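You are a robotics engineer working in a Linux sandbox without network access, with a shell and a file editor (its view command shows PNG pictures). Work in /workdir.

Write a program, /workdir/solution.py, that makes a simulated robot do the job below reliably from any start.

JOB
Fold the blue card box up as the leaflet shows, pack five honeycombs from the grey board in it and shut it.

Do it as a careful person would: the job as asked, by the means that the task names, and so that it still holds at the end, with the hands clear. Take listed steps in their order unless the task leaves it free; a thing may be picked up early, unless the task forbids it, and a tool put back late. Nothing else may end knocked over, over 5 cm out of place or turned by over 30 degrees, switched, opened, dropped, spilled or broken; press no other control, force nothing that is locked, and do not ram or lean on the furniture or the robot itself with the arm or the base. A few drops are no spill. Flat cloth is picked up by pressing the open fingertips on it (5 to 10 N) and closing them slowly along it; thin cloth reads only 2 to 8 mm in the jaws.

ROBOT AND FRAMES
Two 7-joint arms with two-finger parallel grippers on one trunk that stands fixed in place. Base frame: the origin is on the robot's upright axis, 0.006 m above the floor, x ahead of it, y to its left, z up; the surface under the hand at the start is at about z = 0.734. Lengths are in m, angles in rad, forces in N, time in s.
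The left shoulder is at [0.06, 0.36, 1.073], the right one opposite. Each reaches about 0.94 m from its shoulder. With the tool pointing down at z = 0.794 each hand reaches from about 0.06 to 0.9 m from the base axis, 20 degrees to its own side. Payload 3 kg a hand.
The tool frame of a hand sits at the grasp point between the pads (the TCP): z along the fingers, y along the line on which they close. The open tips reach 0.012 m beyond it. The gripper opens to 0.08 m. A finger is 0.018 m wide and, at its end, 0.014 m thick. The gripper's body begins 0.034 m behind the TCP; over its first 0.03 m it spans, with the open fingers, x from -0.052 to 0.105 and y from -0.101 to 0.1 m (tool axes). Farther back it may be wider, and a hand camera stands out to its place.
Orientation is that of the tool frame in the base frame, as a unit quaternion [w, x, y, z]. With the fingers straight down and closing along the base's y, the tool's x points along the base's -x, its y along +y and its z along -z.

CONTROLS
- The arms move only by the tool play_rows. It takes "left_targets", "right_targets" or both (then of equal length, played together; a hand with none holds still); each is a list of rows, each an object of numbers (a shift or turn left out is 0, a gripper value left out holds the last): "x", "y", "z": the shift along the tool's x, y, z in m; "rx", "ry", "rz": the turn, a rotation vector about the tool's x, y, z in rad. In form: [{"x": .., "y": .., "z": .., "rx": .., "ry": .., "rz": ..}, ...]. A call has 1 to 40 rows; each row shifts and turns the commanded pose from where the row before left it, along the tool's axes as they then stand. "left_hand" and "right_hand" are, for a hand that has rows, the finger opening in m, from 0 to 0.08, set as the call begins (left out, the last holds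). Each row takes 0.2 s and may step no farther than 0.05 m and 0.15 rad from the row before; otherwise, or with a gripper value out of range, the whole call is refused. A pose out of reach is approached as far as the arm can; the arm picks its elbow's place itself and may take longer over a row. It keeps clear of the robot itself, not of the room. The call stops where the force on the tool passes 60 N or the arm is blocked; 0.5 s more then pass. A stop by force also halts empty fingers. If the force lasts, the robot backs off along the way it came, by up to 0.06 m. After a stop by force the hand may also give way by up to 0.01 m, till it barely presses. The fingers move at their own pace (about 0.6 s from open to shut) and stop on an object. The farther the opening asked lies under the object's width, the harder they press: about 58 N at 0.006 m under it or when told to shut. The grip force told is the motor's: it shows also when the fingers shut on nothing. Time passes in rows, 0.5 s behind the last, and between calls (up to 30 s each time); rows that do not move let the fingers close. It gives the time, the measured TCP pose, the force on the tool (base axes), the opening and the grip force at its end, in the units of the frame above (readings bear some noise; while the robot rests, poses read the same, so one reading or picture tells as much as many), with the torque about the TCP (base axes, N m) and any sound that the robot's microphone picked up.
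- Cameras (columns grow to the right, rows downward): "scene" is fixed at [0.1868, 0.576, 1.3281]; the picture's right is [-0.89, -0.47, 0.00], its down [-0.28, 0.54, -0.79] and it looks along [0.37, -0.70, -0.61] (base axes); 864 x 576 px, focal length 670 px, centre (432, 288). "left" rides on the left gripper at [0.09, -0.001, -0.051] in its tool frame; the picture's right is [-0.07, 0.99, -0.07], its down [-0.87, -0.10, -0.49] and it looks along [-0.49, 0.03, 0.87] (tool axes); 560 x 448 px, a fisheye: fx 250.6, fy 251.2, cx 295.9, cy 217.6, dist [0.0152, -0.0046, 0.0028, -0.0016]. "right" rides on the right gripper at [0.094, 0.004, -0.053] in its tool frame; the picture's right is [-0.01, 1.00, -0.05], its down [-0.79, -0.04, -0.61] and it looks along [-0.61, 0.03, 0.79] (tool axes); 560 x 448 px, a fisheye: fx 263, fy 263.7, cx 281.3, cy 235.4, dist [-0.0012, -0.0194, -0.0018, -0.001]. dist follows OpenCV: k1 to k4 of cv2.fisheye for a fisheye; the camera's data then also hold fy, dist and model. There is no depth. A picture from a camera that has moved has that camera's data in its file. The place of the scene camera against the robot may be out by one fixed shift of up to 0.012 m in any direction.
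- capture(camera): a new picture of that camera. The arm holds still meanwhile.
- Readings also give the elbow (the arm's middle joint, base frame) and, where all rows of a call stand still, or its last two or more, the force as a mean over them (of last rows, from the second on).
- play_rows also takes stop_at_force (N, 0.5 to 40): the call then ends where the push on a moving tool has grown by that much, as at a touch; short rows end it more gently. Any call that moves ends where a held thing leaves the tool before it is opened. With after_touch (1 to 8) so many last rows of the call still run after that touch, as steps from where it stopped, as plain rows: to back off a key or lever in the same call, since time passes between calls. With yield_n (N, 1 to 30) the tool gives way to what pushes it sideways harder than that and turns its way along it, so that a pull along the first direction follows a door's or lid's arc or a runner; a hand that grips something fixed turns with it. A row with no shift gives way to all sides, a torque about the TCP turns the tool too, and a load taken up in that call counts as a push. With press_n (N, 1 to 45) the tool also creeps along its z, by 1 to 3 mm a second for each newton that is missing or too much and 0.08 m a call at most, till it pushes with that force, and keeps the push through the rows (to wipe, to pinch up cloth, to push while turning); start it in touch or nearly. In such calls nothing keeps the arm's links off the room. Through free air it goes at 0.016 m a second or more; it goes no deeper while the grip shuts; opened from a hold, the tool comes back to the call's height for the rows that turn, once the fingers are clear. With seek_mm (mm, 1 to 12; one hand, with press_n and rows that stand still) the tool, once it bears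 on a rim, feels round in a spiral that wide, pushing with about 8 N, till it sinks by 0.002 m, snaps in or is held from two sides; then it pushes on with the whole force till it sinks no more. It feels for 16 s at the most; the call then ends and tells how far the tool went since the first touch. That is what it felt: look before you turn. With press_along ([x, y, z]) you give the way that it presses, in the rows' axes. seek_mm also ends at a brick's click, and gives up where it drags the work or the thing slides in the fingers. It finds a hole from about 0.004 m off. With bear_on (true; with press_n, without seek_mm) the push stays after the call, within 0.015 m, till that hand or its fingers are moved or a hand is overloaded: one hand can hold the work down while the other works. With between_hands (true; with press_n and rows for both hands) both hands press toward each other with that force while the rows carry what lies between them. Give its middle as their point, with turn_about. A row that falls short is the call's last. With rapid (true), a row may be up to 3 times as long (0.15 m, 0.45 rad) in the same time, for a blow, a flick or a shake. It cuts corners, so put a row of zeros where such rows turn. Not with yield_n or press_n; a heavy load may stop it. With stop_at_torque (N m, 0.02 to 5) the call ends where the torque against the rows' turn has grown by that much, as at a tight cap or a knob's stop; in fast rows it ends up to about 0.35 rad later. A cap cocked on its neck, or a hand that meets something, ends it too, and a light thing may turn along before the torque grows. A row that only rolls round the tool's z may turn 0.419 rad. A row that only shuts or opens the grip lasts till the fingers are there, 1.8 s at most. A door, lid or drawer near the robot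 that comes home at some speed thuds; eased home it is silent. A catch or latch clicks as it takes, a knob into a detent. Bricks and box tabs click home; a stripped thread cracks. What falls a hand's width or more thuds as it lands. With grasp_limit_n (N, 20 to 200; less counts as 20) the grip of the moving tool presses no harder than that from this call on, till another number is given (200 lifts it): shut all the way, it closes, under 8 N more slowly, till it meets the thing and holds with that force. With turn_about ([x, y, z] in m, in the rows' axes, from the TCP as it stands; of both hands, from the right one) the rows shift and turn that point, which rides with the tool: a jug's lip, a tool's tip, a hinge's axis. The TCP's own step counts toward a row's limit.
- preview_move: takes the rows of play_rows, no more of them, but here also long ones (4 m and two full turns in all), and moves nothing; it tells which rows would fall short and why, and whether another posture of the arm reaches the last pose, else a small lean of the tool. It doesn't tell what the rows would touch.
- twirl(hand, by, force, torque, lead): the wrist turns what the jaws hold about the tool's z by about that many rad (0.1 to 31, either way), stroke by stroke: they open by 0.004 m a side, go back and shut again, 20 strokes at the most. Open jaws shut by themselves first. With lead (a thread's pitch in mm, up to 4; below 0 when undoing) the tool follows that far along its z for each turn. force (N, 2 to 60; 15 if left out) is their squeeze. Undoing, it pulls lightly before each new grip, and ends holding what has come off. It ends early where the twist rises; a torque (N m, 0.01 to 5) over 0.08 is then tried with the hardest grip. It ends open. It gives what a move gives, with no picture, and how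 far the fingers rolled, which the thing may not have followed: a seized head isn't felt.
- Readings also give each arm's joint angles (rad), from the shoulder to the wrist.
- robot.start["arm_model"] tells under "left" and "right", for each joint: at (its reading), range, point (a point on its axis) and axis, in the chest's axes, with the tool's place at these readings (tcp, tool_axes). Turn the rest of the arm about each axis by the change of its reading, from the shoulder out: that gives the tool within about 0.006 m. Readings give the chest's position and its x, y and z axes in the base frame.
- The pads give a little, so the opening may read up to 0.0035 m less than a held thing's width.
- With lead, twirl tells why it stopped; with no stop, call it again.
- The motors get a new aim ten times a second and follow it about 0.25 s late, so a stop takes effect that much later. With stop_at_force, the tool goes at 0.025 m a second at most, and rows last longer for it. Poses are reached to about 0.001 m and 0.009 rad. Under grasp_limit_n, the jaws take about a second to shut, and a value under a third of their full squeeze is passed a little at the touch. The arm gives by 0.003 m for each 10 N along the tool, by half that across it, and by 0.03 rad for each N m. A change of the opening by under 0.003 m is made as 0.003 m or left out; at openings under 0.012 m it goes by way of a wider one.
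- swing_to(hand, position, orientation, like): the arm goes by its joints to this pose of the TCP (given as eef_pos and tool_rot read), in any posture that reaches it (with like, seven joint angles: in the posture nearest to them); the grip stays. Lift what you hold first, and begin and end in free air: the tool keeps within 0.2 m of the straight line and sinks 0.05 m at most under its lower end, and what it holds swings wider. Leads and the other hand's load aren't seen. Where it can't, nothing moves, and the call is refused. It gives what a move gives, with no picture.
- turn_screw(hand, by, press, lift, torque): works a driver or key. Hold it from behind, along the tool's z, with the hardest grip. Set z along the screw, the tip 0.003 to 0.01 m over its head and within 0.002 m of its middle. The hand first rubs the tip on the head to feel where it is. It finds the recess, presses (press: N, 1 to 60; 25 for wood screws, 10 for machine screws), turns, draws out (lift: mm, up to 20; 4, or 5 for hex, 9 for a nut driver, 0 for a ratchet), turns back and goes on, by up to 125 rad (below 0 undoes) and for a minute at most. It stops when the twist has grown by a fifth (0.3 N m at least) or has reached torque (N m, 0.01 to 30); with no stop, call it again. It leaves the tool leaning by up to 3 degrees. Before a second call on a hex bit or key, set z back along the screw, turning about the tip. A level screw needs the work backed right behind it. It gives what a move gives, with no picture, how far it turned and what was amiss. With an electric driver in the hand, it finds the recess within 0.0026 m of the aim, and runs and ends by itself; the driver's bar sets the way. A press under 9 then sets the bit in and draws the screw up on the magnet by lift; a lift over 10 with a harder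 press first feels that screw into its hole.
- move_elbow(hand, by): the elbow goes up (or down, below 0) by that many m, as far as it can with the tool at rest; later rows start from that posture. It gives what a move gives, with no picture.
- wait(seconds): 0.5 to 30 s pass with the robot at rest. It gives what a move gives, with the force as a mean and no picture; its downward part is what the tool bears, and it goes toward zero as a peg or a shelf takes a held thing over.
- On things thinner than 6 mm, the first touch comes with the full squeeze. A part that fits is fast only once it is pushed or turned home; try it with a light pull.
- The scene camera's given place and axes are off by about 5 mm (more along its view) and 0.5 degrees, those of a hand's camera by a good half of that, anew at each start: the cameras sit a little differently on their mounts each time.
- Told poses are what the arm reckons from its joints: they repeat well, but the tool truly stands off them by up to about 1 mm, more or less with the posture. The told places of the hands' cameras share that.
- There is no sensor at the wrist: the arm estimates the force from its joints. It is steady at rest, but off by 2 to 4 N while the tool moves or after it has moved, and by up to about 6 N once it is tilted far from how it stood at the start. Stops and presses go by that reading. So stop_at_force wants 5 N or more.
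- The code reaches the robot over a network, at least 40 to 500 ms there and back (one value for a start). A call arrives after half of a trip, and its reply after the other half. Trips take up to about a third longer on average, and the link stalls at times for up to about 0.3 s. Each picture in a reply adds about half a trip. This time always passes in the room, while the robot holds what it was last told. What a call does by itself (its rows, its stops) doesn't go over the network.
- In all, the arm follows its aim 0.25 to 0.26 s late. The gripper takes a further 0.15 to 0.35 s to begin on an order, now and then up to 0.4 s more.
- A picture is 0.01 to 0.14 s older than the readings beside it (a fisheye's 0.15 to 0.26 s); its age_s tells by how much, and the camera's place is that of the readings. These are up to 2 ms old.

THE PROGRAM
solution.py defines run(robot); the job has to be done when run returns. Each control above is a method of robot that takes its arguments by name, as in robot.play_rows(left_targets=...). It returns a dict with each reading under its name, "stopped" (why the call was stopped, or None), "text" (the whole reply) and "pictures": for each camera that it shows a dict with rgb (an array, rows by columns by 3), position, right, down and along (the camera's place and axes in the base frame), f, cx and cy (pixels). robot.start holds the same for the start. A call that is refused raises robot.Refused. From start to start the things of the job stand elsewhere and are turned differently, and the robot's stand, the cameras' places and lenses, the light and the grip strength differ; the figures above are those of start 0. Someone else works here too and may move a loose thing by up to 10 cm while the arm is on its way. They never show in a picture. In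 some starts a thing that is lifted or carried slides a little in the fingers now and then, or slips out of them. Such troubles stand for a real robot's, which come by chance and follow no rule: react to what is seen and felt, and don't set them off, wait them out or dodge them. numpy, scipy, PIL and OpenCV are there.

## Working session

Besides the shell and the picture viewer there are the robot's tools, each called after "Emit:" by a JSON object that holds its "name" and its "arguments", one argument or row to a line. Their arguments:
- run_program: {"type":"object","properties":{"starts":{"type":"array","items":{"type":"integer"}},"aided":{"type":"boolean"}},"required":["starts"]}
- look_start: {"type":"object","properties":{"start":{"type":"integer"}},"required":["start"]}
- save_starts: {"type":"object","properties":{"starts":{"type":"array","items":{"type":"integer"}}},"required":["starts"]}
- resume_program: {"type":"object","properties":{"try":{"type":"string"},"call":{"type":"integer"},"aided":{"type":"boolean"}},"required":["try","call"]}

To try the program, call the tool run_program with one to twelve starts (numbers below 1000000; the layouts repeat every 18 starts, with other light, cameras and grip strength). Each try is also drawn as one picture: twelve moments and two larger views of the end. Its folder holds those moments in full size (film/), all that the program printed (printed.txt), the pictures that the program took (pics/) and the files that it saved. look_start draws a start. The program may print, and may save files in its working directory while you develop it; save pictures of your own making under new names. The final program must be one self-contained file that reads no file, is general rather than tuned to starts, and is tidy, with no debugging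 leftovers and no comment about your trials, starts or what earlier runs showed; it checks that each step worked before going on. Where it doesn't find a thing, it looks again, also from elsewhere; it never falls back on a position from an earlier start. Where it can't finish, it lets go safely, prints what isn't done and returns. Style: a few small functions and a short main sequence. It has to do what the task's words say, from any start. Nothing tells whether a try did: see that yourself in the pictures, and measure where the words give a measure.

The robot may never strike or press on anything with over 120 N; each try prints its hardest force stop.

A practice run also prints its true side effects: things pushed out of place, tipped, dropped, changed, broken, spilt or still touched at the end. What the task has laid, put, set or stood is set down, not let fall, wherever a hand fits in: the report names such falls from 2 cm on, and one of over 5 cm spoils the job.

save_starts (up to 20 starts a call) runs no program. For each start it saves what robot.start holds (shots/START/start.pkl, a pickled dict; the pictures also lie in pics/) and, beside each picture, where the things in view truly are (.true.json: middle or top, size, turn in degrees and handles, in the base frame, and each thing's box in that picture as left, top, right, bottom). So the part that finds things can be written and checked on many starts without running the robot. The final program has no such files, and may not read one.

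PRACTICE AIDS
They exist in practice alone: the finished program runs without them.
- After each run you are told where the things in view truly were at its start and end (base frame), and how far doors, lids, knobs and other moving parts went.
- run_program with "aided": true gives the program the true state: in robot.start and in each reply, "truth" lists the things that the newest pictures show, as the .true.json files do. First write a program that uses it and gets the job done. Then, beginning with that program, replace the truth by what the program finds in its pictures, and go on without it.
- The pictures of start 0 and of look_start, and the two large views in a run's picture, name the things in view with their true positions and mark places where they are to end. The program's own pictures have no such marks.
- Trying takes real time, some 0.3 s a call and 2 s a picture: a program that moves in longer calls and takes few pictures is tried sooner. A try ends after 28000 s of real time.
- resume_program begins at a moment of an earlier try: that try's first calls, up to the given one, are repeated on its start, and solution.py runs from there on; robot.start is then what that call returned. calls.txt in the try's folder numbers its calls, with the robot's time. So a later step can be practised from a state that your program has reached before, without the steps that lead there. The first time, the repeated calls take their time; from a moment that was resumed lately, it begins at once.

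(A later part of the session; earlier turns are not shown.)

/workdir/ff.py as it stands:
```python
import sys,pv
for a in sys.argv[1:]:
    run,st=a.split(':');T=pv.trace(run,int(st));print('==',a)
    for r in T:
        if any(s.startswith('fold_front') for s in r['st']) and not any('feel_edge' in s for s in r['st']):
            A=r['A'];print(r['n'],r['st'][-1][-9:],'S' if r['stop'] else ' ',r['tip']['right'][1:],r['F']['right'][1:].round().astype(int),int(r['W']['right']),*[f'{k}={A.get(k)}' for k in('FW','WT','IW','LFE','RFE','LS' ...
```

```bash
cd /workdir && python pv.py 059 4 160 176; for s in 2 3 4 6 7 9 10 13; do grep -h "^6 " runs/059_start$s/dev.txt | sed 's/.*err//; s/clr.*//' | tr '\n' ' '; python ff.py 059:$s | sed -n '2p;8,9p' | cut -c14- | sed 's/FW=[01] .*//; s/ RS=.*//' | tr '\n' '|'; echo; done
```

```text
160 422 touch:371 S l [-34.4  46.1   4.6] F[-2  1  2] w34 LBE=88 LS=81 RBE=90 LFE=76 RS=77 RFE=76
161 424 press:389  l [-34.5  46.1   4.2] F[ 3  3 34] w34 
164 429 feel_edge:600  r [  22.9 -212.7   43.1] F[-1 -1  0] w33 
165 432 feel_edge:601  r [  23.7 -212.3    5.9] F[-1  0  0] w33 
166 433 touch:371 S r [  24.5 -212.7   -0.3] F[-2 -1 -1] w33 
167 435 feel_edge:605  r [  23.3 -202.5   -0. ] F[  1 -21   6] w30 
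168 439 fold_front:693  r [  23.5 -202.9   -0.4] F[  0 -13   2] w31 
169 448 fold_front:694  r [ 21.5 -88.7  71.8] F[ 1 -5  1] w32 IW=9 WT=13 FW=93 RFE=100 LS=78 LFE=103 e [-1.7  1.6 -0.4] -0.3
170 450 fold_front:694  r [ 21.5 -68.1  58. ] F[ 2 -6  2] w32 WT=40 IW=12 FW=97 RFE=121 LS=75 LFE=124
171 452 astride:684  r [ 23.1 -64.6  52.3] F[-2 -6  5] w33 WT=44 LFE=119
172 453 astride:684  r [ 23.5 -66.9  51.9] F[-1 -3  7] w26 WT=46 IW=10 RFE=114 LFE=113
173 454 astride:684  r [ 23.4 -70.   50.8] F[ 1 -3  7] w20 IW=8 FW=95 RFE=111
174 456 astride:684  r [ 22.9 -72.4  49.6] F[ 0 -4  8] w15 LFE=111
175 463 press:389  r [ 22.  -79.2  36.9] F[ 2 -3 37] w17 WT=50 FW=102 IW=2 RFE=142 LS=73 LFE=153
176 465 relax:395  r [ 21.9 -78.3  39.2] F[ -2 -13  11] w14 WT=42 LFE=155
 [-1.3 -1.  -0.3] -0.2 LS=81 LFE=76 RS=78 RFE=77     [-203.3    0.2] [-13   5] 31 |   [-71.2  52. ] [ 3 11] 15 FW=88 WT=59 IW=9 LFE=102 RFE=102 LS=78|   [-76.5  50.5] [-1 36] 14 FW=83 WT=69 IW=7 LFE=97 RFE=97 LS=80|
 [-0.4  0.3 -0.6] -0.1 RS=77 LS=80 RFE=77 LFE=74     [-202.4   -0.3] [-11   1] 31 |   [-71.2  52.1] [ 0 11] 14 FW=91 WT=50 IW=8 LFE=104 RFE=103 LS=77|   [-75.2  42.9] [ 4 34] 16 FW=86 WT=97 IW=8 LFE=89 RFE=89 LS=91|
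 [-1.6  0.2 -0.4] -0.3 RS=77 RFE=76 LS=81 LFE=76     [-202.9   -0.4] [-13   2] 30 |   [-72.4  49.6] [-4  8] 14 FW=95 WT=46 IW=7 LFE=111 RFE=111 LS=74|   [-79.2  36.9] [-3 37] 16 FW=102 WT=50 IW=2 LFE=153 RFE=142 LS=73|
 [-0.4  0.4 -0.1] 0.3 RFE=78 RS=77 LFE=76 LS=80     [-201.8   -0. ] [-15   5] 29 |   [-70.8  50.8] [ 2 12] 14 FW=94 WT=52 IW=5 LFE=108 RFE=108 LS=77|   [-75.   42.4] [ 3 36] 18 FW=88 WT=97 IW=3 LFE=90 RFE=101 LS=90|
 [-0.9 -0.2 -0.6] 0.5 RFE=79 RS=78 LFE=76 LS=81     [-202.5    0. ] [-13   2] 29 |   [-71.3  51.8] [ 0 14] 16 FW=88 WT=59 IW=8 LFE=101 RFE=101 LS=80|   [-75.6  50.3] [-5 39] 15 FW=83 WT=68 IW=7 LFE=96 RFE=97 LS=81|
 [ 0.3 -0.7 -0.4] 0.0 RS=78 RFE=76 LS=80 LFE=76     [-202.9    0.1] [-14   3] 31 |   [-72.1  52.1] [ 1 13] 15 FW=87 WT=60 IW=8 LFE=100 RFE=99 LS=79|   [-77.1  50.3] [-6 39] 14 FW=81 WT=72 IW=6 LFE=94 RFE=94 LS=81|
 [-2.2  0.2 -0.9] -0.0 RS=78 RFE=77 LS=81 LFE=74     [-201.6    0.2] [-14   4] 31 |   [-69.9  51.9] [ 3 11] 15 FW=91 WT=52 IW=8 LFE=106 RFE=105 LS=76|   [-74.1  42.8] [ 7 34] 17 FW=84 WT=96 IW=9 LFE=89 RFE=89 LS=91|
 [-0.7 -0.2 -0.9] -0.1 LS=81 LFE=74 RS=80 RFE=78     [-200.8    0.4] [-12   5] 31 |   [-69.7  51.5] [-1 14] 15 FW=88 WT=60 IW=7 LFE=99 RFE=97 LS=81|   [-73.3  43.5] [ 4 37] 16 FW=83 WT=96 IW=8 LFE=89 RFE=89 LS=90|
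```

```bash
cd /workdir && cat mk.sh && wc -l src/* && cat src/a_geo.py src/b_see.py
```

```text
#!/bin/bash
# ./mk.sh final | ./mk.sh FIRST LAST [RUN] [exp.py]  (dev harness)
cd /workdir; cat src/[a-f]_*.py > prog.py
if [ "$1" = final ]; then cp prog.py solution.py; else (cat prog.py; echo "FIRST,LAST,RUN=$1,$2,'$3'"; cat harness.py $4) > solution.py; fi
python -c "import solution"
  130 src/a_geo.py
  158 src/b_see.py
  303 src/c_bot.py
  161 src/d_fold.py
  109 src/e_pack.py
   92 src/f_main.py
  953 total
"""Fold the blue card box, pack five honeycombs into it and shut it.

Lengths are in mm, angles in degrees, and poses are 4x4 matrices. The box frame lies on the
table under the middle of the box's floor, with u to the right, v toward the lid and z up.
"""
import re
from contextlib import suppress
from itertools import product

import cv2
import numpy as np
from scipy import ndimage
from scipy.optimize import least_squares
from scipy.spatial.transform import Rotation

LEFT, RIGHT = HANDS = "left", "right"
SIGN = {LEFT: -1, RIGHT: 1}
SHOULDER = {LEFT: np.array([60, 360, 1073]), RIGHT: np.array([60, -360, 1073])}
ELBOW_OUT = [-0.8, 1.2, 1.3, 2.3, -1.45, 1.15, -0.2]  # a posture that keeps the wrists apart
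TIP, HEEL = (0, 0, 12), (-9, 0, 12)  # fingertips: their middle, their edge opposite the camera
EYE = (92, 0, -52)  # the hand camera's place on the tool
TABLE = 738  # the rough height of the table, till it has been felt
Z = np.array([0, 0, 1.0])


class Stuck(Exception):
    """A step can't be completed."""


# ---------------------------------------------------------------- poses

def heading(angle):
    return np.array([np.cos(np.radians(angle)), np.sin(np.radians(angle)), 0])


def turn(axis, angle):
    return Rotation.from_rotvec(np.radians(angle) * np.asarray(axis, float)).as_matrix()


def pose(place, rotation=np.eye(3), point=(0, 0, 0)):
    """The pose with this rotation that puts its own point at the place."""
    matrix = np.eye(4)
    matrix[:3, :3], matrix[:3, 3] = rotation, place - rotation @ point
    return matrix


def level(x, y, z, yaw):
    return pose([x, y, z], turn(Z, yaw))


def tool(place, camera, lean=0, toward=None, point=TIP):
    """A hand pointing down with its camera at a heading, leaning toward it or another heading."""
    down = np.column_stack([heading(camera), heading(camera - 90), -Z])
    axis = heading(90 + (camera if toward is None else toward))
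    return pose(place, turn(axis, lean) @ down, point)


def carry(frames, points):
    """Points given in a frame, or in each of many frames, in the outer frame."""
    return points @ np.swapaxes(frames[..., :3, :3], -1, -2) + frames[..., None, :3, 3]


def between(a, b):
    """Shift and rotation vector (rad) from pose a to pose b, along a's axes."""
    step = np.linalg.inv(a) @ b
    return step[:3, 3], Rotation.from_matrix(step[:3, :3]).as_rotvec()


def blend(a, b, share):
    shift, spin = between(a, b)
    return a @ pose(shift * share, Rotation.from_rotvec(spin * share).as_matrix())


def slack(hand, poses):
    """How far the wrist stays inside the shell that the arm reaches with ease."""
    span = np.linalg.norm(poses[..., :3, 3] - 207 * poses[..., :3, 2] - SHOULDER[hand], axis=-1)
    return np.minimum(span - 350, 775 - span)


# ---------------------------------------------------------------- the card

def blank():
    """Panels of the flat blank: parent, point on the crease, heading away from it, outline."""
    def both(*half):
        return [*half, *((-u, v) for u, v in half[::-1])]

    panels = {
        "floor": (None, (0, 76.5), 270, both((81.5, -76.5), (81.5, 76.5))),
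        "front": ("floor", (0, -76.5), 270, both((83, -121.7), (83, -76.5))),
        "top": ("front", (0, -121.7), 270, both((79.5, -128.4), (79.5, -121.7))),
        "inner": ("top", (0, -128.4), 270, both((29, -171.3), (29, -174), (62, -174),
                                                (62, -171.3), (76.5, -171.3), (79, -128.4))),
        "back": ("floor", (0, 76.5), 90, both((81, 76.5), (81, 121.5))),
        "lid": ("back", (0, 121.5), 90, both((77.2, 121.5), (77.2, 264.5))),
        "flap": ("lid", (0, 264.5), 90, both((73, 264.5), (60.5, 302)))}
    pairs = {
        "side": ("floor", (81.5, 0), 0,
                 [(81.5, -73.3), (126.5, -73.3), (126.5, 73.3), (81.5, 73.3)]),
        "back ear": ("{} side", (100, 73.3), 90,
                     [(83, 73.3), (125.3, 73.3), (125.3, 107), (115.5, 124.5), (83, 124.5)]),
        "front ear": ("{} side", (100, -73.3), 270,
                      [(83, -132.5), (115.5, -132.5), (125.3, -112), (125.3, -73.3), (83, -73.3)]),
        "wing": ("lid", (77.2, 0), 0, [(77.2, 126), (87, 131), (96, 139), (105, 151),
                                       (114.5, 170), (114.5, 245), (77.2, 258)])}
    for (name, (parent, (u, v), away, outline)), (side, s) in product(pairs.items(), SIGN.items()):
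        panels[f"{side} {name}"] = (parent.format(side), (s * u, v), 90 + s * (away - 90),
                                    [(s * a, b) for a, b in outline[::s]])
    return panels


PANELS = blank()


def outlines(folds, spacing=6):
    """For each panel, points along its edge and their outward normals, with creases at these angles."""
    frames = {None: np.eye(4)}
    for name, (parent, crease, away, outline) in PANELS.items():
        hinge, bend = np.r_[crease, 1.5], turn(heading(away - 90), folds.get(name, 0))
        frames[name] = frame = frames[parent] @ pose(hinge, bend, hinge)
        face = 2.3 if frame[2, 2] > 0.99 else 0
        corners, marks = carry(frame, np.insert(np.array(outline, float), 2, face, axis=1)), []
        for corner, side in zip(corners, np.roll(corners, -1, 0) - corners):
            length = np.linalg.norm(side)
            count, normal = round(length / spacing), np.cross(side, frame[:3, 2]) / length
            marks += [(corner + side * (i + 0.5) / count, normal) for i in range(count)]
        yield np.array(marks)


def edges(folds, spacing=6):
    return np.vstack(list(outlines(folds, spacing))).swapaxes(0, 1)


# ---------------------------------------------------------------- seeing

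def colours(rgb, tints):
    """Three layers: card (+1) against table (-1), surely one of these two, and honeycomb.

    The tints of card and table are gathered in a list, from a camera's first three pictures.
    """
    smooth = cv2.GaussianBlur(np.float32(rgb), (0, 0), 1) + 3
    chroma = np.log(smooth[..., ::2] / smooth[..., 1:2])
    if len(tints) < 3:
        lit = chroma[smooth[..., 1] >= min(35, np.median(smooth[..., 1]))]
        tints.append([np.median(lit[hue >= np.percentile(hue, rank)], axis=0)
                      for hue, rank in ((lit @ [-1, 1], 98), (lit @ [-1, -1], 80))])
    card, table = np.median(tints, axis=0)
    card = [min(card[0], table[0]), max(card[1], table[1] + 0.35)]
    wax = (chroma[..., 0] > -0.1) & (chroma[..., 1] < table[1] - 0.22) & (smooth[..., 0] > 35)
    share = np.maximum(chroma @ np.linalg.pinv([card, table]), 0)
    share[wax | (smooth[..., 1] < 15) | (share.sum(2) < 0.45)] = 0
    clear = share.any(2) & (chroma @ [1, 0.4] < 0.65 * table @ [1, 0.4]) | (share[..., 0] > 0.5)
    return np.float32([np.clip(share @ [2.5, -2.5], -1, 1), clear, wax])


class View:
    """A picture that can be asked what it shows at points of the room."""

    def __init__(self, name, picture, mounts, tints):
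        self.name, self.lens, self.mounts = name, picture, mounts
        self.eye = np.array(picture["position"]) * 1000
        self.axes = np.array([picture["right"], picture["down"], picture["along"]]).T
        self.card, self.clear, self.wax = colours(picture["rgb"], tints[name])

    def pixels(self, points):
        error, lens = self.mounts[self.name], self.lens
        rays = ((points - self.eye) @ self.axes - error[:3]) @ turn(error[3:], 0.1)
        radius = np.hypot(rays[..., 0], rays[..., 1]) + 1e-9
        angle = np.arctan2(radius, np.maximum(rays[..., 2], 1e-3))
        bent = angle * np.polyval([*lens["dist"][::-1], 1], angle ** 2) if "dist" in lens \
            else np.tan(angle)
        row = lens["cy"] + lens.get("fy", lens["f"]) * rays[..., 1] * bent / radius
        column = lens["cx"] + lens["f"] * rays[..., 0] * bent / radius
        return np.array([row, column])

    def shows(self, layer, points):
        return ndimage.map_coordinates(layer, self.pixels(points), order=1)

    def covers(self, frame, folds):
        """The pixels of card, less those of table, that a box in this state would cover."""
        shadow = np.zeros(self.card.shape, np.uint8)
        for marks in outlines(folds):
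            cv2.fillPoly(shadow, [np.int32(self.pixels(carry(frame, marks[:, 0]))[::-1].T.copy())], 1)
        return self.card[shadow > 0].sum()


def match(views, frames, folds, reach, spacing=6):
    """How many mm of the box's outline the views confirm, less those that they refute."""
    points, normals = edges(folds, spacing)
    total = 0
    for view in views:
        inner, outer = (view.shows(view.card, carry(frames, points + d * normals))
                        for d in (-reach, reach))
        total += ((inner > 0.5) & (outer < -0.5)).sum(-1) - (inner < -0.5).sum(-1)
    return total * spacing


def search(views, folds, middle, span, yaws):
    """The box's rough place (x, y, z, yaw), tried on a grid about a guess of the card's middle."""
    steps = np.arange(-span, span + 1, 12)
    places = [np.r_[middle + [dx, dy, 0] - 65 * heading(yaw + 90), yaw]
              for yaw, dx, dy in product(yaws, steps, steps)]
    frames = np.array([level(*place) for place in places])
    return places[np.argmax(match(views, frames, folds, 10, 20))]


def refine(views, folds, place, cameras=(), height=False):
    """Fit the box's place to the card's edges; also its height or cameras' mounts, if asked."""
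    (points, normals), free = edges(folds), np.array([1, 1, height, 1])

    def profiles(values, reach):
        views[0].mounts.update(zip(cameras, values[4:].reshape(-1, 6)))
        strips = points[:, None] + normals[:, None] * np.linspace(-reach, reach, 9)[:, None]
        strips = carry(level(*place + free * values[:4]), strips)
        return np.vstack([view.shows(view.card, strips) for view in views])

    def misfit(values, reach, good):
        return np.r_[profiles(values, reach)[good].mean(1) * reach, values * 0.3]

    def slopes(values, *args):
        return np.transpose([misfit(values + d, *args) - misfit(values - d, *args)
                             for d in np.eye(len(values)) * 0.1]) / 0.2

    values = np.zeros(4 + 6 * len(cameras))
    for reach in 16, 9, 5:
        across = profiles(values, reach)
        good = (across[:, 0] > 0.5) & (across[:, -1] < -0.5)
        values = least_squares(misfit, values, slopes, loss="soft_l1", max_nfev=12, ftol=1e-3,
                               args=(reach, good)).x
    profiles(values, 5)
    return place + free * values[:4]


class Table:
    """A map of the table: its rim, the things on it and the middle of the blank."""
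    CELL, CORNER = 5, np.array([100, -700])

    def __init__(self, views, z):
        flat = self.CORNER + self.CELL * np.moveaxis(np.mgrid[:200, :300], 0, -1)
        grid = np.insert(flat * 1.0, 2, z, axis=-1)
        seen = np.array([view.shows(view.card, grid) for view in views])
        blue = ndimage.gaussian_filter((seen > 0.5).any(0) * 1.0, 110 / self.CELL)
        self.middle = grid.reshape(-1, 3)[blue.argmax()]
        clear = [view.shows(view.clear, grid) > 0.5 for view in views if view.name in HANDS]
        clear = self.patches(ndimage.binary_closing(np.any(clear, axis=0)), 5, 200000)
        if not clear.any():
            raise Stuck("the table isn't in view")
        hull = cv2.convexHull(cv2.findNonZero(np.uint8(clear)))
        top = cv2.fillConvexPoly(np.zeros(clear.shape), hull, 1) > 0
        self.rim, self.room = self.depth(top), self.depth(~self.patches(top & ~clear, 3, 12000))
        wax = np.mean([view.shows(view.wax, grid + 28 * Z) for view in views], axis=0)
        spots = ndimage.white_tophat(wax * (self.room < 0), 13)
        self.board = grid.reshape(-1, 3)[ndimage.gaussian_filter(spots, 60 / self.CELL).argmax()]

    def depth(self, mask):
        return (ndimage.distance_transform_edt(mask) - ndimage.distance_transform_edt(~mask)) * self.CELL

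    def patches(self, mask, thinnest, area):
        labels, _ = ndimage.label(ndimage.binary_opening(mask, iterations=thinnest))
        return (labels > 0) & (np.bincount(labels.ravel())[labels] * self.CELL ** 2 > area)

    def least(self, layer, points):
        """The smallest distance, in the layer rim or room, of each set of points."""
        cells = np.moveaxis((points[..., :2] - self.CORNER) / self.CELL, -1, 0)
        return ndimage.map_coordinates(layer, cells, order=1, mode="nearest").min(-1)


def honeycombs(view, frame, middle, span=170):
    """Middle, heading of a flat and width of each amber hexagon on a level with a point."""
    def square(half):
        return np.insert(np.moveaxis(np.mgrid[-half:half + 1, -half:half + 1], 0, -1), 2, 0, axis=-1)

    grid = middle + square(span)
    red, green, blue = (view.shows(layer, carry(frame, grid))
                        for layer in cv2.split(np.float32(view.lens["rgb"])))
    amber = 1.5 * np.log(red + 20) - 0.5 * np.log(blue + 20)
    slope = np.array(np.gradient(ndimage.gaussian_filter(amber, 1.2)))
    slope /= np.hypot(*slope) + 0.012
    inflow = -np.gradient(slope[0], axis=0) - np.gradient(slope[1], axis=1)
    shapes, scores, found = list(product(range(0, 60, 4), range(28, 45, 2))), [], []
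    for flat, width in shapes:
        radius = np.max([square(27) @ heading(flat + a) for a in range(0, 360, 60)], axis=0)
        scores.append(cv2.filter2D(inflow, -1, np.clip(width / 2 + 0.5 - radius, 0, 1) / 3.46 / width))
    best = np.max(scores, axis=0) * (ndimage.uniform_filter(red - 0.88 * green, 15) > 0)
    while best.max() > 0.7:
        i, j = np.unravel_index(best.argmax(), best.shape)
        found.append((grid[i, j] * [1, 1, 0], *shapes[np.argmax([score[i, j] for score in scores])]))
        best[np.linalg.norm(grid - grid[i, j], axis=-1) < 27] = 0
    return found
```

```bash
cd /workdir && cat src/c_bot.py
```

```text
# ---------------------------------------------------------------- the robot

class Bot:
    """The robot and what it knows of the box. Its moves are given in the box frame."""

    def __init__(self, robot):
        self.robot, self.told = robot, robot.start
        self.mounts = {name: np.zeros(6) for name in ("scene", *HANDS)}
        self.tints = {name: [] for name in self.mounts}
        self.place, self.folds, self.table = np.zeros(4), {}, None
        self.aims, self.holds, self.pin, self.heard = {}, {}, None, ""
        self.settle(*HANDS)

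    @property
    def frame(self):
        return level(*self.place)

    def local(self, poses):
        return np.linalg.inv(self.frame) @ poses

    def moved(self, frame):
        self.place = np.r_[frame[:3, 3], self.place[3] + np.degrees(between(self.frame, frame)[1][2])]

    def measured(self, hand):
        rotation = Rotation.from_quat(np.roll(self.told[f"{hand}_tool_rot"], -1))
        return pose(np.array(self.told[f"{hand}_eef_pos"]) * 1000, rotation.as_matrix())

    def tip(self, hand, point=TIP):
        return carry(self.local(self.measured(hand)), np.array(point))[0]

    def width(self, hand):
        return self.told[f"{hand}_width"] * 1000

    def settle(self, *hands):
        self.aims.update({hand: self.measured(hand) for hand in hands})

    def play(self, paths, step, width=None, **options):
        """Lead hands through poses by step mm a row. Returns why they stopped short, if they did."""
        marks = list(zip(*([self.aims[hand], *self.frame @ np.reshape(path, (-1, 4, 4))]
                           for hand, path in paths.items())))
        rows = []
        for starts, ends in zip(marks, marks[1:]):
            count = 1 + int(max(max(np.linalg.norm(shift) / step, np.linalg.norm(spin) / 0.14)
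                                for shift, spin in map(between, starts, ends)))
            rows += [[blend(a, b, (i + 1) / count) for a, b in zip(starts, ends)]
                     for i in range(count)]
        for first in range(0, len(rows), 40):
            orders = {f"{hand}_hand": float(width) / 1000 for hand in paths if width is not None}
            for hand, poses in zip(paths, zip(*rows[first:first + 40])):
                orders[f"{hand}_targets"] = [
                    dict(zip(("x", "y", "z", "rx", "ry", "rz"), np.r_[shift / 1000, spin].tolist()))
                    for shift, spin in map(between, (self.aims[hand], *poses), poses)]
                self.aims[hand] = poses[-1]
            self.told = self.robot.play_rows(**orders, **options)
            self.heard += self.told.get("heard", "")
            trouble = self.told["stopped"] or next((k for k in self.told if "out of reach" in k), "")
            if trouble:
                self.settle(*paths)
                if "passed its limit" in trouble:
                    self.settle(*HANDS)
                    raise Stuck(trouble)
                slipped = re.search(r"row (\d+).*held thing left", trouble)
                if not slipped:
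                    return trouble
                rest = self.local(np.swapaxes(rows[first + int(slipped[1]) - 1:], 0, 1))
                return self.play(dict(zip(paths, rest)), step, width, **options)

    def move(self, hand, path, step=30, width=None, **options):
        trouble = self.play({hand: path}, step, width, **options)
        if trouble:
            raise Stuck(trouble)

    def ease(self, hand, path, step=5, width=None, limit=35):
        """A slow move that gives up where it meets more than limit N."""
        self.move(hand, path, step, width, stop_at_force=limit)

    def shifted(self, hand, by):
        return pose(by) @ self.local(self.aims[hand])

    def touch(self, hand, lowest=-8, force=6):
        """Go down till the fingertips bear on something, and return its height."""
        if not self.play({hand: self.shifted(hand, (lowest - self.tip(hand)[2]) * Z)}, 3,
                         stop_at_force=force):
            raise Stuck(f"the {hand} hand found nothing under it")
        return self.tip(hand)[2]

    def wait(self, seconds):
        self.told = self.robot.wait(seconds=seconds)

    def swing(self, hand, target):
        quaternion = np.roll(Rotation.from_matrix(target[:3, :3]).as_quat(), 1)
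        self.told = self.robot.swing_to(hand=hand, position=(target[:3, 3] / 1000).tolist(),
                                        orientation=quaternion.tolist(), like=ELBOW_OUT)
        self.settle(hand)

    def press(self, hand, force, seconds):
        """Push down, slanting toward the shoulder since the arm gives outward. Returns the way back."""
        back = (SHOULDER[hand] - self.aims[hand][:3, 3]) * [1, 1, 0]
        way = self.aims[hand][:3, :3].T @ (0.29 * back / np.linalg.norm(back) - 0.96 * Z)
        self.move(hand, [self.shifted(hand, 0 * Z)] * 5 * seconds, press_n=force,
                  bear_on=True, press_along=way.tolist())
        self.settle(hand)
        return pose(-way * force / 2.2)

    def relax(self, hand, back):
        self.move(hand, self.local(self.aims[hand] @ back), 6)
        self.settle(hand)

    def hold(self, pin):
        """Pin the card to the table."""
        hand, grip, force, width = pin
        self.move(hand, [pose(90 * Z) @ grip, pose(60 * Z) @ grip], width=width)
        if self.touch(hand) > 12:
            raise Stuck(f"the {hand} hand came down on a wall")
        self.holds[hand], self.pin = self.press(hand, force, 1), pin

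    def release(self):
        self.pin, self.folds["floor"] = None, 0
        while self.holds:
            self.relax(*self.holds.popitem())
        self.withdraw()

    def let_go(self):
        """Set down what a hand carries, loosen the grips and get clear."""
        for hand in HANDS:
            grips = self.told[f"{hand}_gripper_force"] > 10 and 1 < self.width(hand) < 60
            if grips and hand not in self.holds:
                self.play({hand: self.shifted(hand, -self.tip(hand)[2] * Z)}, 3, stop_at_force=6)
                self.play({hand: [self.shifted(hand, Z)] * 4}, 3, self.width(hand) + 10)
        self.release()

    def withdraw(self):
        """Take the free hands up and out to their sides, from where they overlook the box."""
        x, y, z = np.clip(self.place[0], 480, 600), np.clip(self.place[1], -60, 260), self.place[2]
        for hand in RIGHT, LEFT:
            s = SIGN[hand]
            post = self.local(tool([x, y + 25 - 195 * s, z + 190], 180 + 70 * s))
            if hand not in self.holds and not np.allclose(self.frame @ post, self.aims[hand], atol=9):
                self.move(hand, [self.shifted(hand, max(0, 120 - self.tip(hand)[2]) * Z), post], 40)

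    def see(self, *cameras):
        return [View(name, self.robot.capture(camera=name)["pictures"][name], self.mounts, self.tints)
                for name in cameras]

    def overview(self):
        self.withdraw()
        return self.see("scene", *(hand for hand in HANDS if hand not in self.holds))

    def look(self):
        """Find the box anew, also where it has been moved, and return the views."""
        views = self.overview()
        middle, yaw = self.place[:3] + 65 * heading(self.place[3] + 90), self.place[3]
        rough = search(views, self.folds, middle, 120, yaw + np.arange(-20, 21, 5))
        places = [refine(views, self.folds, place) for place in (self.place, rough)]
        frames = np.array([level(*place) for place in places])
        edge = match(views, frames, self.folds, 6)
        area = [sum(view.covers(frame, self.folds) for view in views) for frame in frames]
        self.place = places[int(edge[1] > edge[0] + 200 and area[1] > area[0])]
        return views

    def unmoved(self, tolerance):
        """Whether the box is seen where it was; with a hand on it, too little shows for more."""
        known = self.place
        self.look()
        seen, self.place = self.place, known
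        return np.linalg.norm((seen - known) * [1, 1, 0, 2]) < tolerance


def survey(bot):
    """Map the table and find the blank, with pictures from more places till it is found."""
    views = [View(*shot, bot.mounts, bot.tints) for shot in bot.told["pictures"].items()]
    for x, y in (480, 100), (600, 0), (450, 200):
        for hand in HANDS:
            bot.swing(hand, tool([x, y - 290 * SIGN[hand], TABLE + 280], 180))
        views += bot.see("scene", *HANDS)
        rough = search(views[-3:], {}, Table(views[-3:], TABLE).middle, 60, range(-220, 140, 5))
        bot.place = refine(views[-3:], {}, rough, height=True)
        if match(views[-3:], bot.frame, {}, 12) > 1000:
            views += bot.look()
            bot.table = Table(views, bot.place[2])
            bot.place = refine(views[-6:], {}, bot.place, list(bot.mounts))
            return True
    raise Stuck("the flat box isn't in view")


def calibrate(bot):
    """Feel the table's height, and learn the cameras' mounts from views of the flat blank."""
    secure(bot, FOR_TRAY)
    views, heights = [], []
    for hand, s in SIGN.items():
        bot.move(hand, tool([20 * s, -20 * s, 25], 225 + 90 * s), width=0)
        heights.append(bot.touch(hand, -20) - 3)
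        for camera, height in (-65, 130), (0, 200), (55, 130):
            bot.move(hand, tool([20 * s, 40 - 60 * s, height], 220 + (90 + camera) * s), 40, 80)
            views += bot.see(hand)
        bot.withdraw()
    bot.place[2] += np.mean(heights)
    views += bot.see(*bot.mounts)
    bot.place = refine(views, {}, bot.place, list(bot.mounts))
    return match(views[-3:], bot.frame, {}, 4) > 600


# ---------------------------------------------------------------- sliding the box

NOTCHES = (88, -146.5, 315), (114, 139.5, 24), (82, 272, 45)  # u, v and the heading out


def best_place(bot, station):
    """Where the box has room and both arms can do a station's work; its own place if that will do."""
    places = np.array([bot.place, *product(range(440, 661, 10), range(-40, 321, 10),
                                           [bot.place[2]], station["yaws"])])
    frames, table = np.array([level(*place) for place in places]), bot.table
    fingers, palms = (carry(frames, np.insert(station[k], 2, 0, axis=1)) for k in ("fingers", "palms"))
    margins = [table.least(table.rim, fingers), table.least(table.room, fingers) - 10,
               table.least(table.room, palms),
               table.least(table.room, carry(frames, edges(bot.folds, 30)[0])) - 10]
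    margins += [slack(hand, frames @ tool([u, v, 0], 0)) for hand, u, v in station["wrists"]]
    detour = np.linalg.norm((places - station["ideal"]) * [1, 1, 0, 8], axis=1)
    scores = np.minimum(np.min(margins, axis=0), 20) - 0.05 * detour
    best = places[scores.argmax()]
    off = np.linalg.norm((best - bot.place) * [1, 1, 0, 4])
    return bot.place if off < (40 if scores[0] > scores.max() - 12 else 12) else best


def best_route(bot, goal):
    """Frames on a way to the goal that is bowed so as to keep the card off other things."""
    shares, table = np.linspace(0, 1, 41)[:, None], bot.table
    bows = np.array(list(product(range(-120, 121, 20), range(-120, 121, 20), [0], [0])))
    routes = np.array([[level(*place) for place in bot.place + shares * (goal - bot.place) * [1, 1, 0, 1]
                        + np.sin(np.pi * shares) * bow] for bow in bows])
    card = carry(routes, edges(bot.folds, 20)[0])
    wants = [2 * (30 - table.least(table.room, card)), -0.3 * table.least(table.rim, card)]
    wants += [-slack(hand, pose([0, -130 * s, 0]) @ routes @ tool(0 * Z, 0)) for hand, s in SIGN.items()]
    return routes[np.argmin((np.maximum(wants, 0) ** 2).sum((0, 2)) + 0.1 * (bows ** 2).sum(1))]


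def best_notches(bot, route):
    """A notch of the blank and its way out for each hand, and how far they can follow the route."""
    choices, table = [], bot.table
    for s, (one, other) in product((-1, 1), ((0, 1), (1, 0), (1, 1), (0, 2), (2, 0))):
        notches, margins, worth = {}, [], 0.5 if 2 in (one, other) else 1
        for hand, side, (u, v, out) in (LEFT, -s, NOTCHES[one]), (RIGHT, s, NOTCHES[other]):
            notches[hand] = tool([side * u, v, 0.7], 90 - 90 * side), heading(out) * [side, 1, 1]
            path = route @ notches[hand][0]
            margins += [slack(hand, path) + 10, 4 * table.least(table.rim, path[:, None, :3, 3]),
                        100 + 200 * path[:, :3, 0] @ heading(180 + 100 * SIGN[hand])]
            worth *= 1 if table.least(table.room, path[:1, :3, 3]) > 35 else 0.1
        across = route @ (notches[LEFT][0] - notches[RIGHT][0])[:, 3]
        margin = np.min(margins + [across[:, 1] - 130], axis=0)
        count = np.argmin(np.r_[margin > 0, False])
        if count > 1:
            choices.append((count * worth, margin[:count].min(), notches, route[:count]))
    if not choices:
        raise Stuck("the box lies out of reach")
    return max(choices, key=lambda choice: choice[:2])[2:]


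def slide(bot, route):
    """Lead the flat blank along between fingertips that skim the table in two of its notches."""
    notches, route = best_notches(bot, route)
    for hand, (grip, out) in notches.items():
        bot.move(hand, [pose(9 * out + z * Z) @ grip for z in (100, 55)], width=0)
    heights = [bot.touch(hand, -25) for hand in HANDS]
    if np.ptp(heights) < 2.5:
        grips = {hand: pose(z * Z) @ notches[hand][0] for hand, z in zip(HANDS, heights)}
        bot.play({hand: bot.local(route) @ grips[hand] for hand in HANDS}, 6, stop_at_force=25)
        bot.moved(bot.aims[RIGHT] @ np.linalg.inv(notches[RIGHT][0]))
    bot.play({hand: [bot.shifted(hand, 8 * out + z * Z) for z in (2, 30)]
              for hand, (_, out) in notches.items()}, 10)


def drag(bot, route):
    """Lead the box along by its right side wall."""
    grip = tool([81.5, -40, 25], 270)
    bot.move(RIGHT, [pose(z * Z) @ grip for z in (80, 35)], width=40)
    bot.ease(RIGHT, grip, limit=8)
    bot.move(RIGHT, [grip] * 5, width=0)
    if not 1 < bot.width(RIGHT) < 6:
        raise Stuck("the side wall isn't between the fingers")
    bot.move(RIGHT, bot.local(route[::2]) @ grip, 12)
    bot.moved(route[-1])
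    bot.move(RIGHT, [grip] * 5 + [pose(40 * Z) @ grip], width=22)


def secure(bot, station, hold=None):
    """See that the box lies at a station and, where a hold is given, is pinned down by it."""
    for tolerance in range(8, 20):
        if hold and hold is bot.pin and bot.unmoved(tolerance):
            return
        bot.release()
        bot.look()
        goal = best_place(bot, station)
        if goal is not bot.place:
            (drag if bot.folds.get("right side", 0) > 60 else slide)(bot, best_route(bot, goal))
        elif not hold:
            return
        else:
            bot.hold(hold)
            if hold is ON_LID:  # this tips the tray up by the back wall's bend
                bot.folds["floor"] = bot.folds.get("back", 0)
    raise Stuck("the box can't be brought to a place to work at")
```

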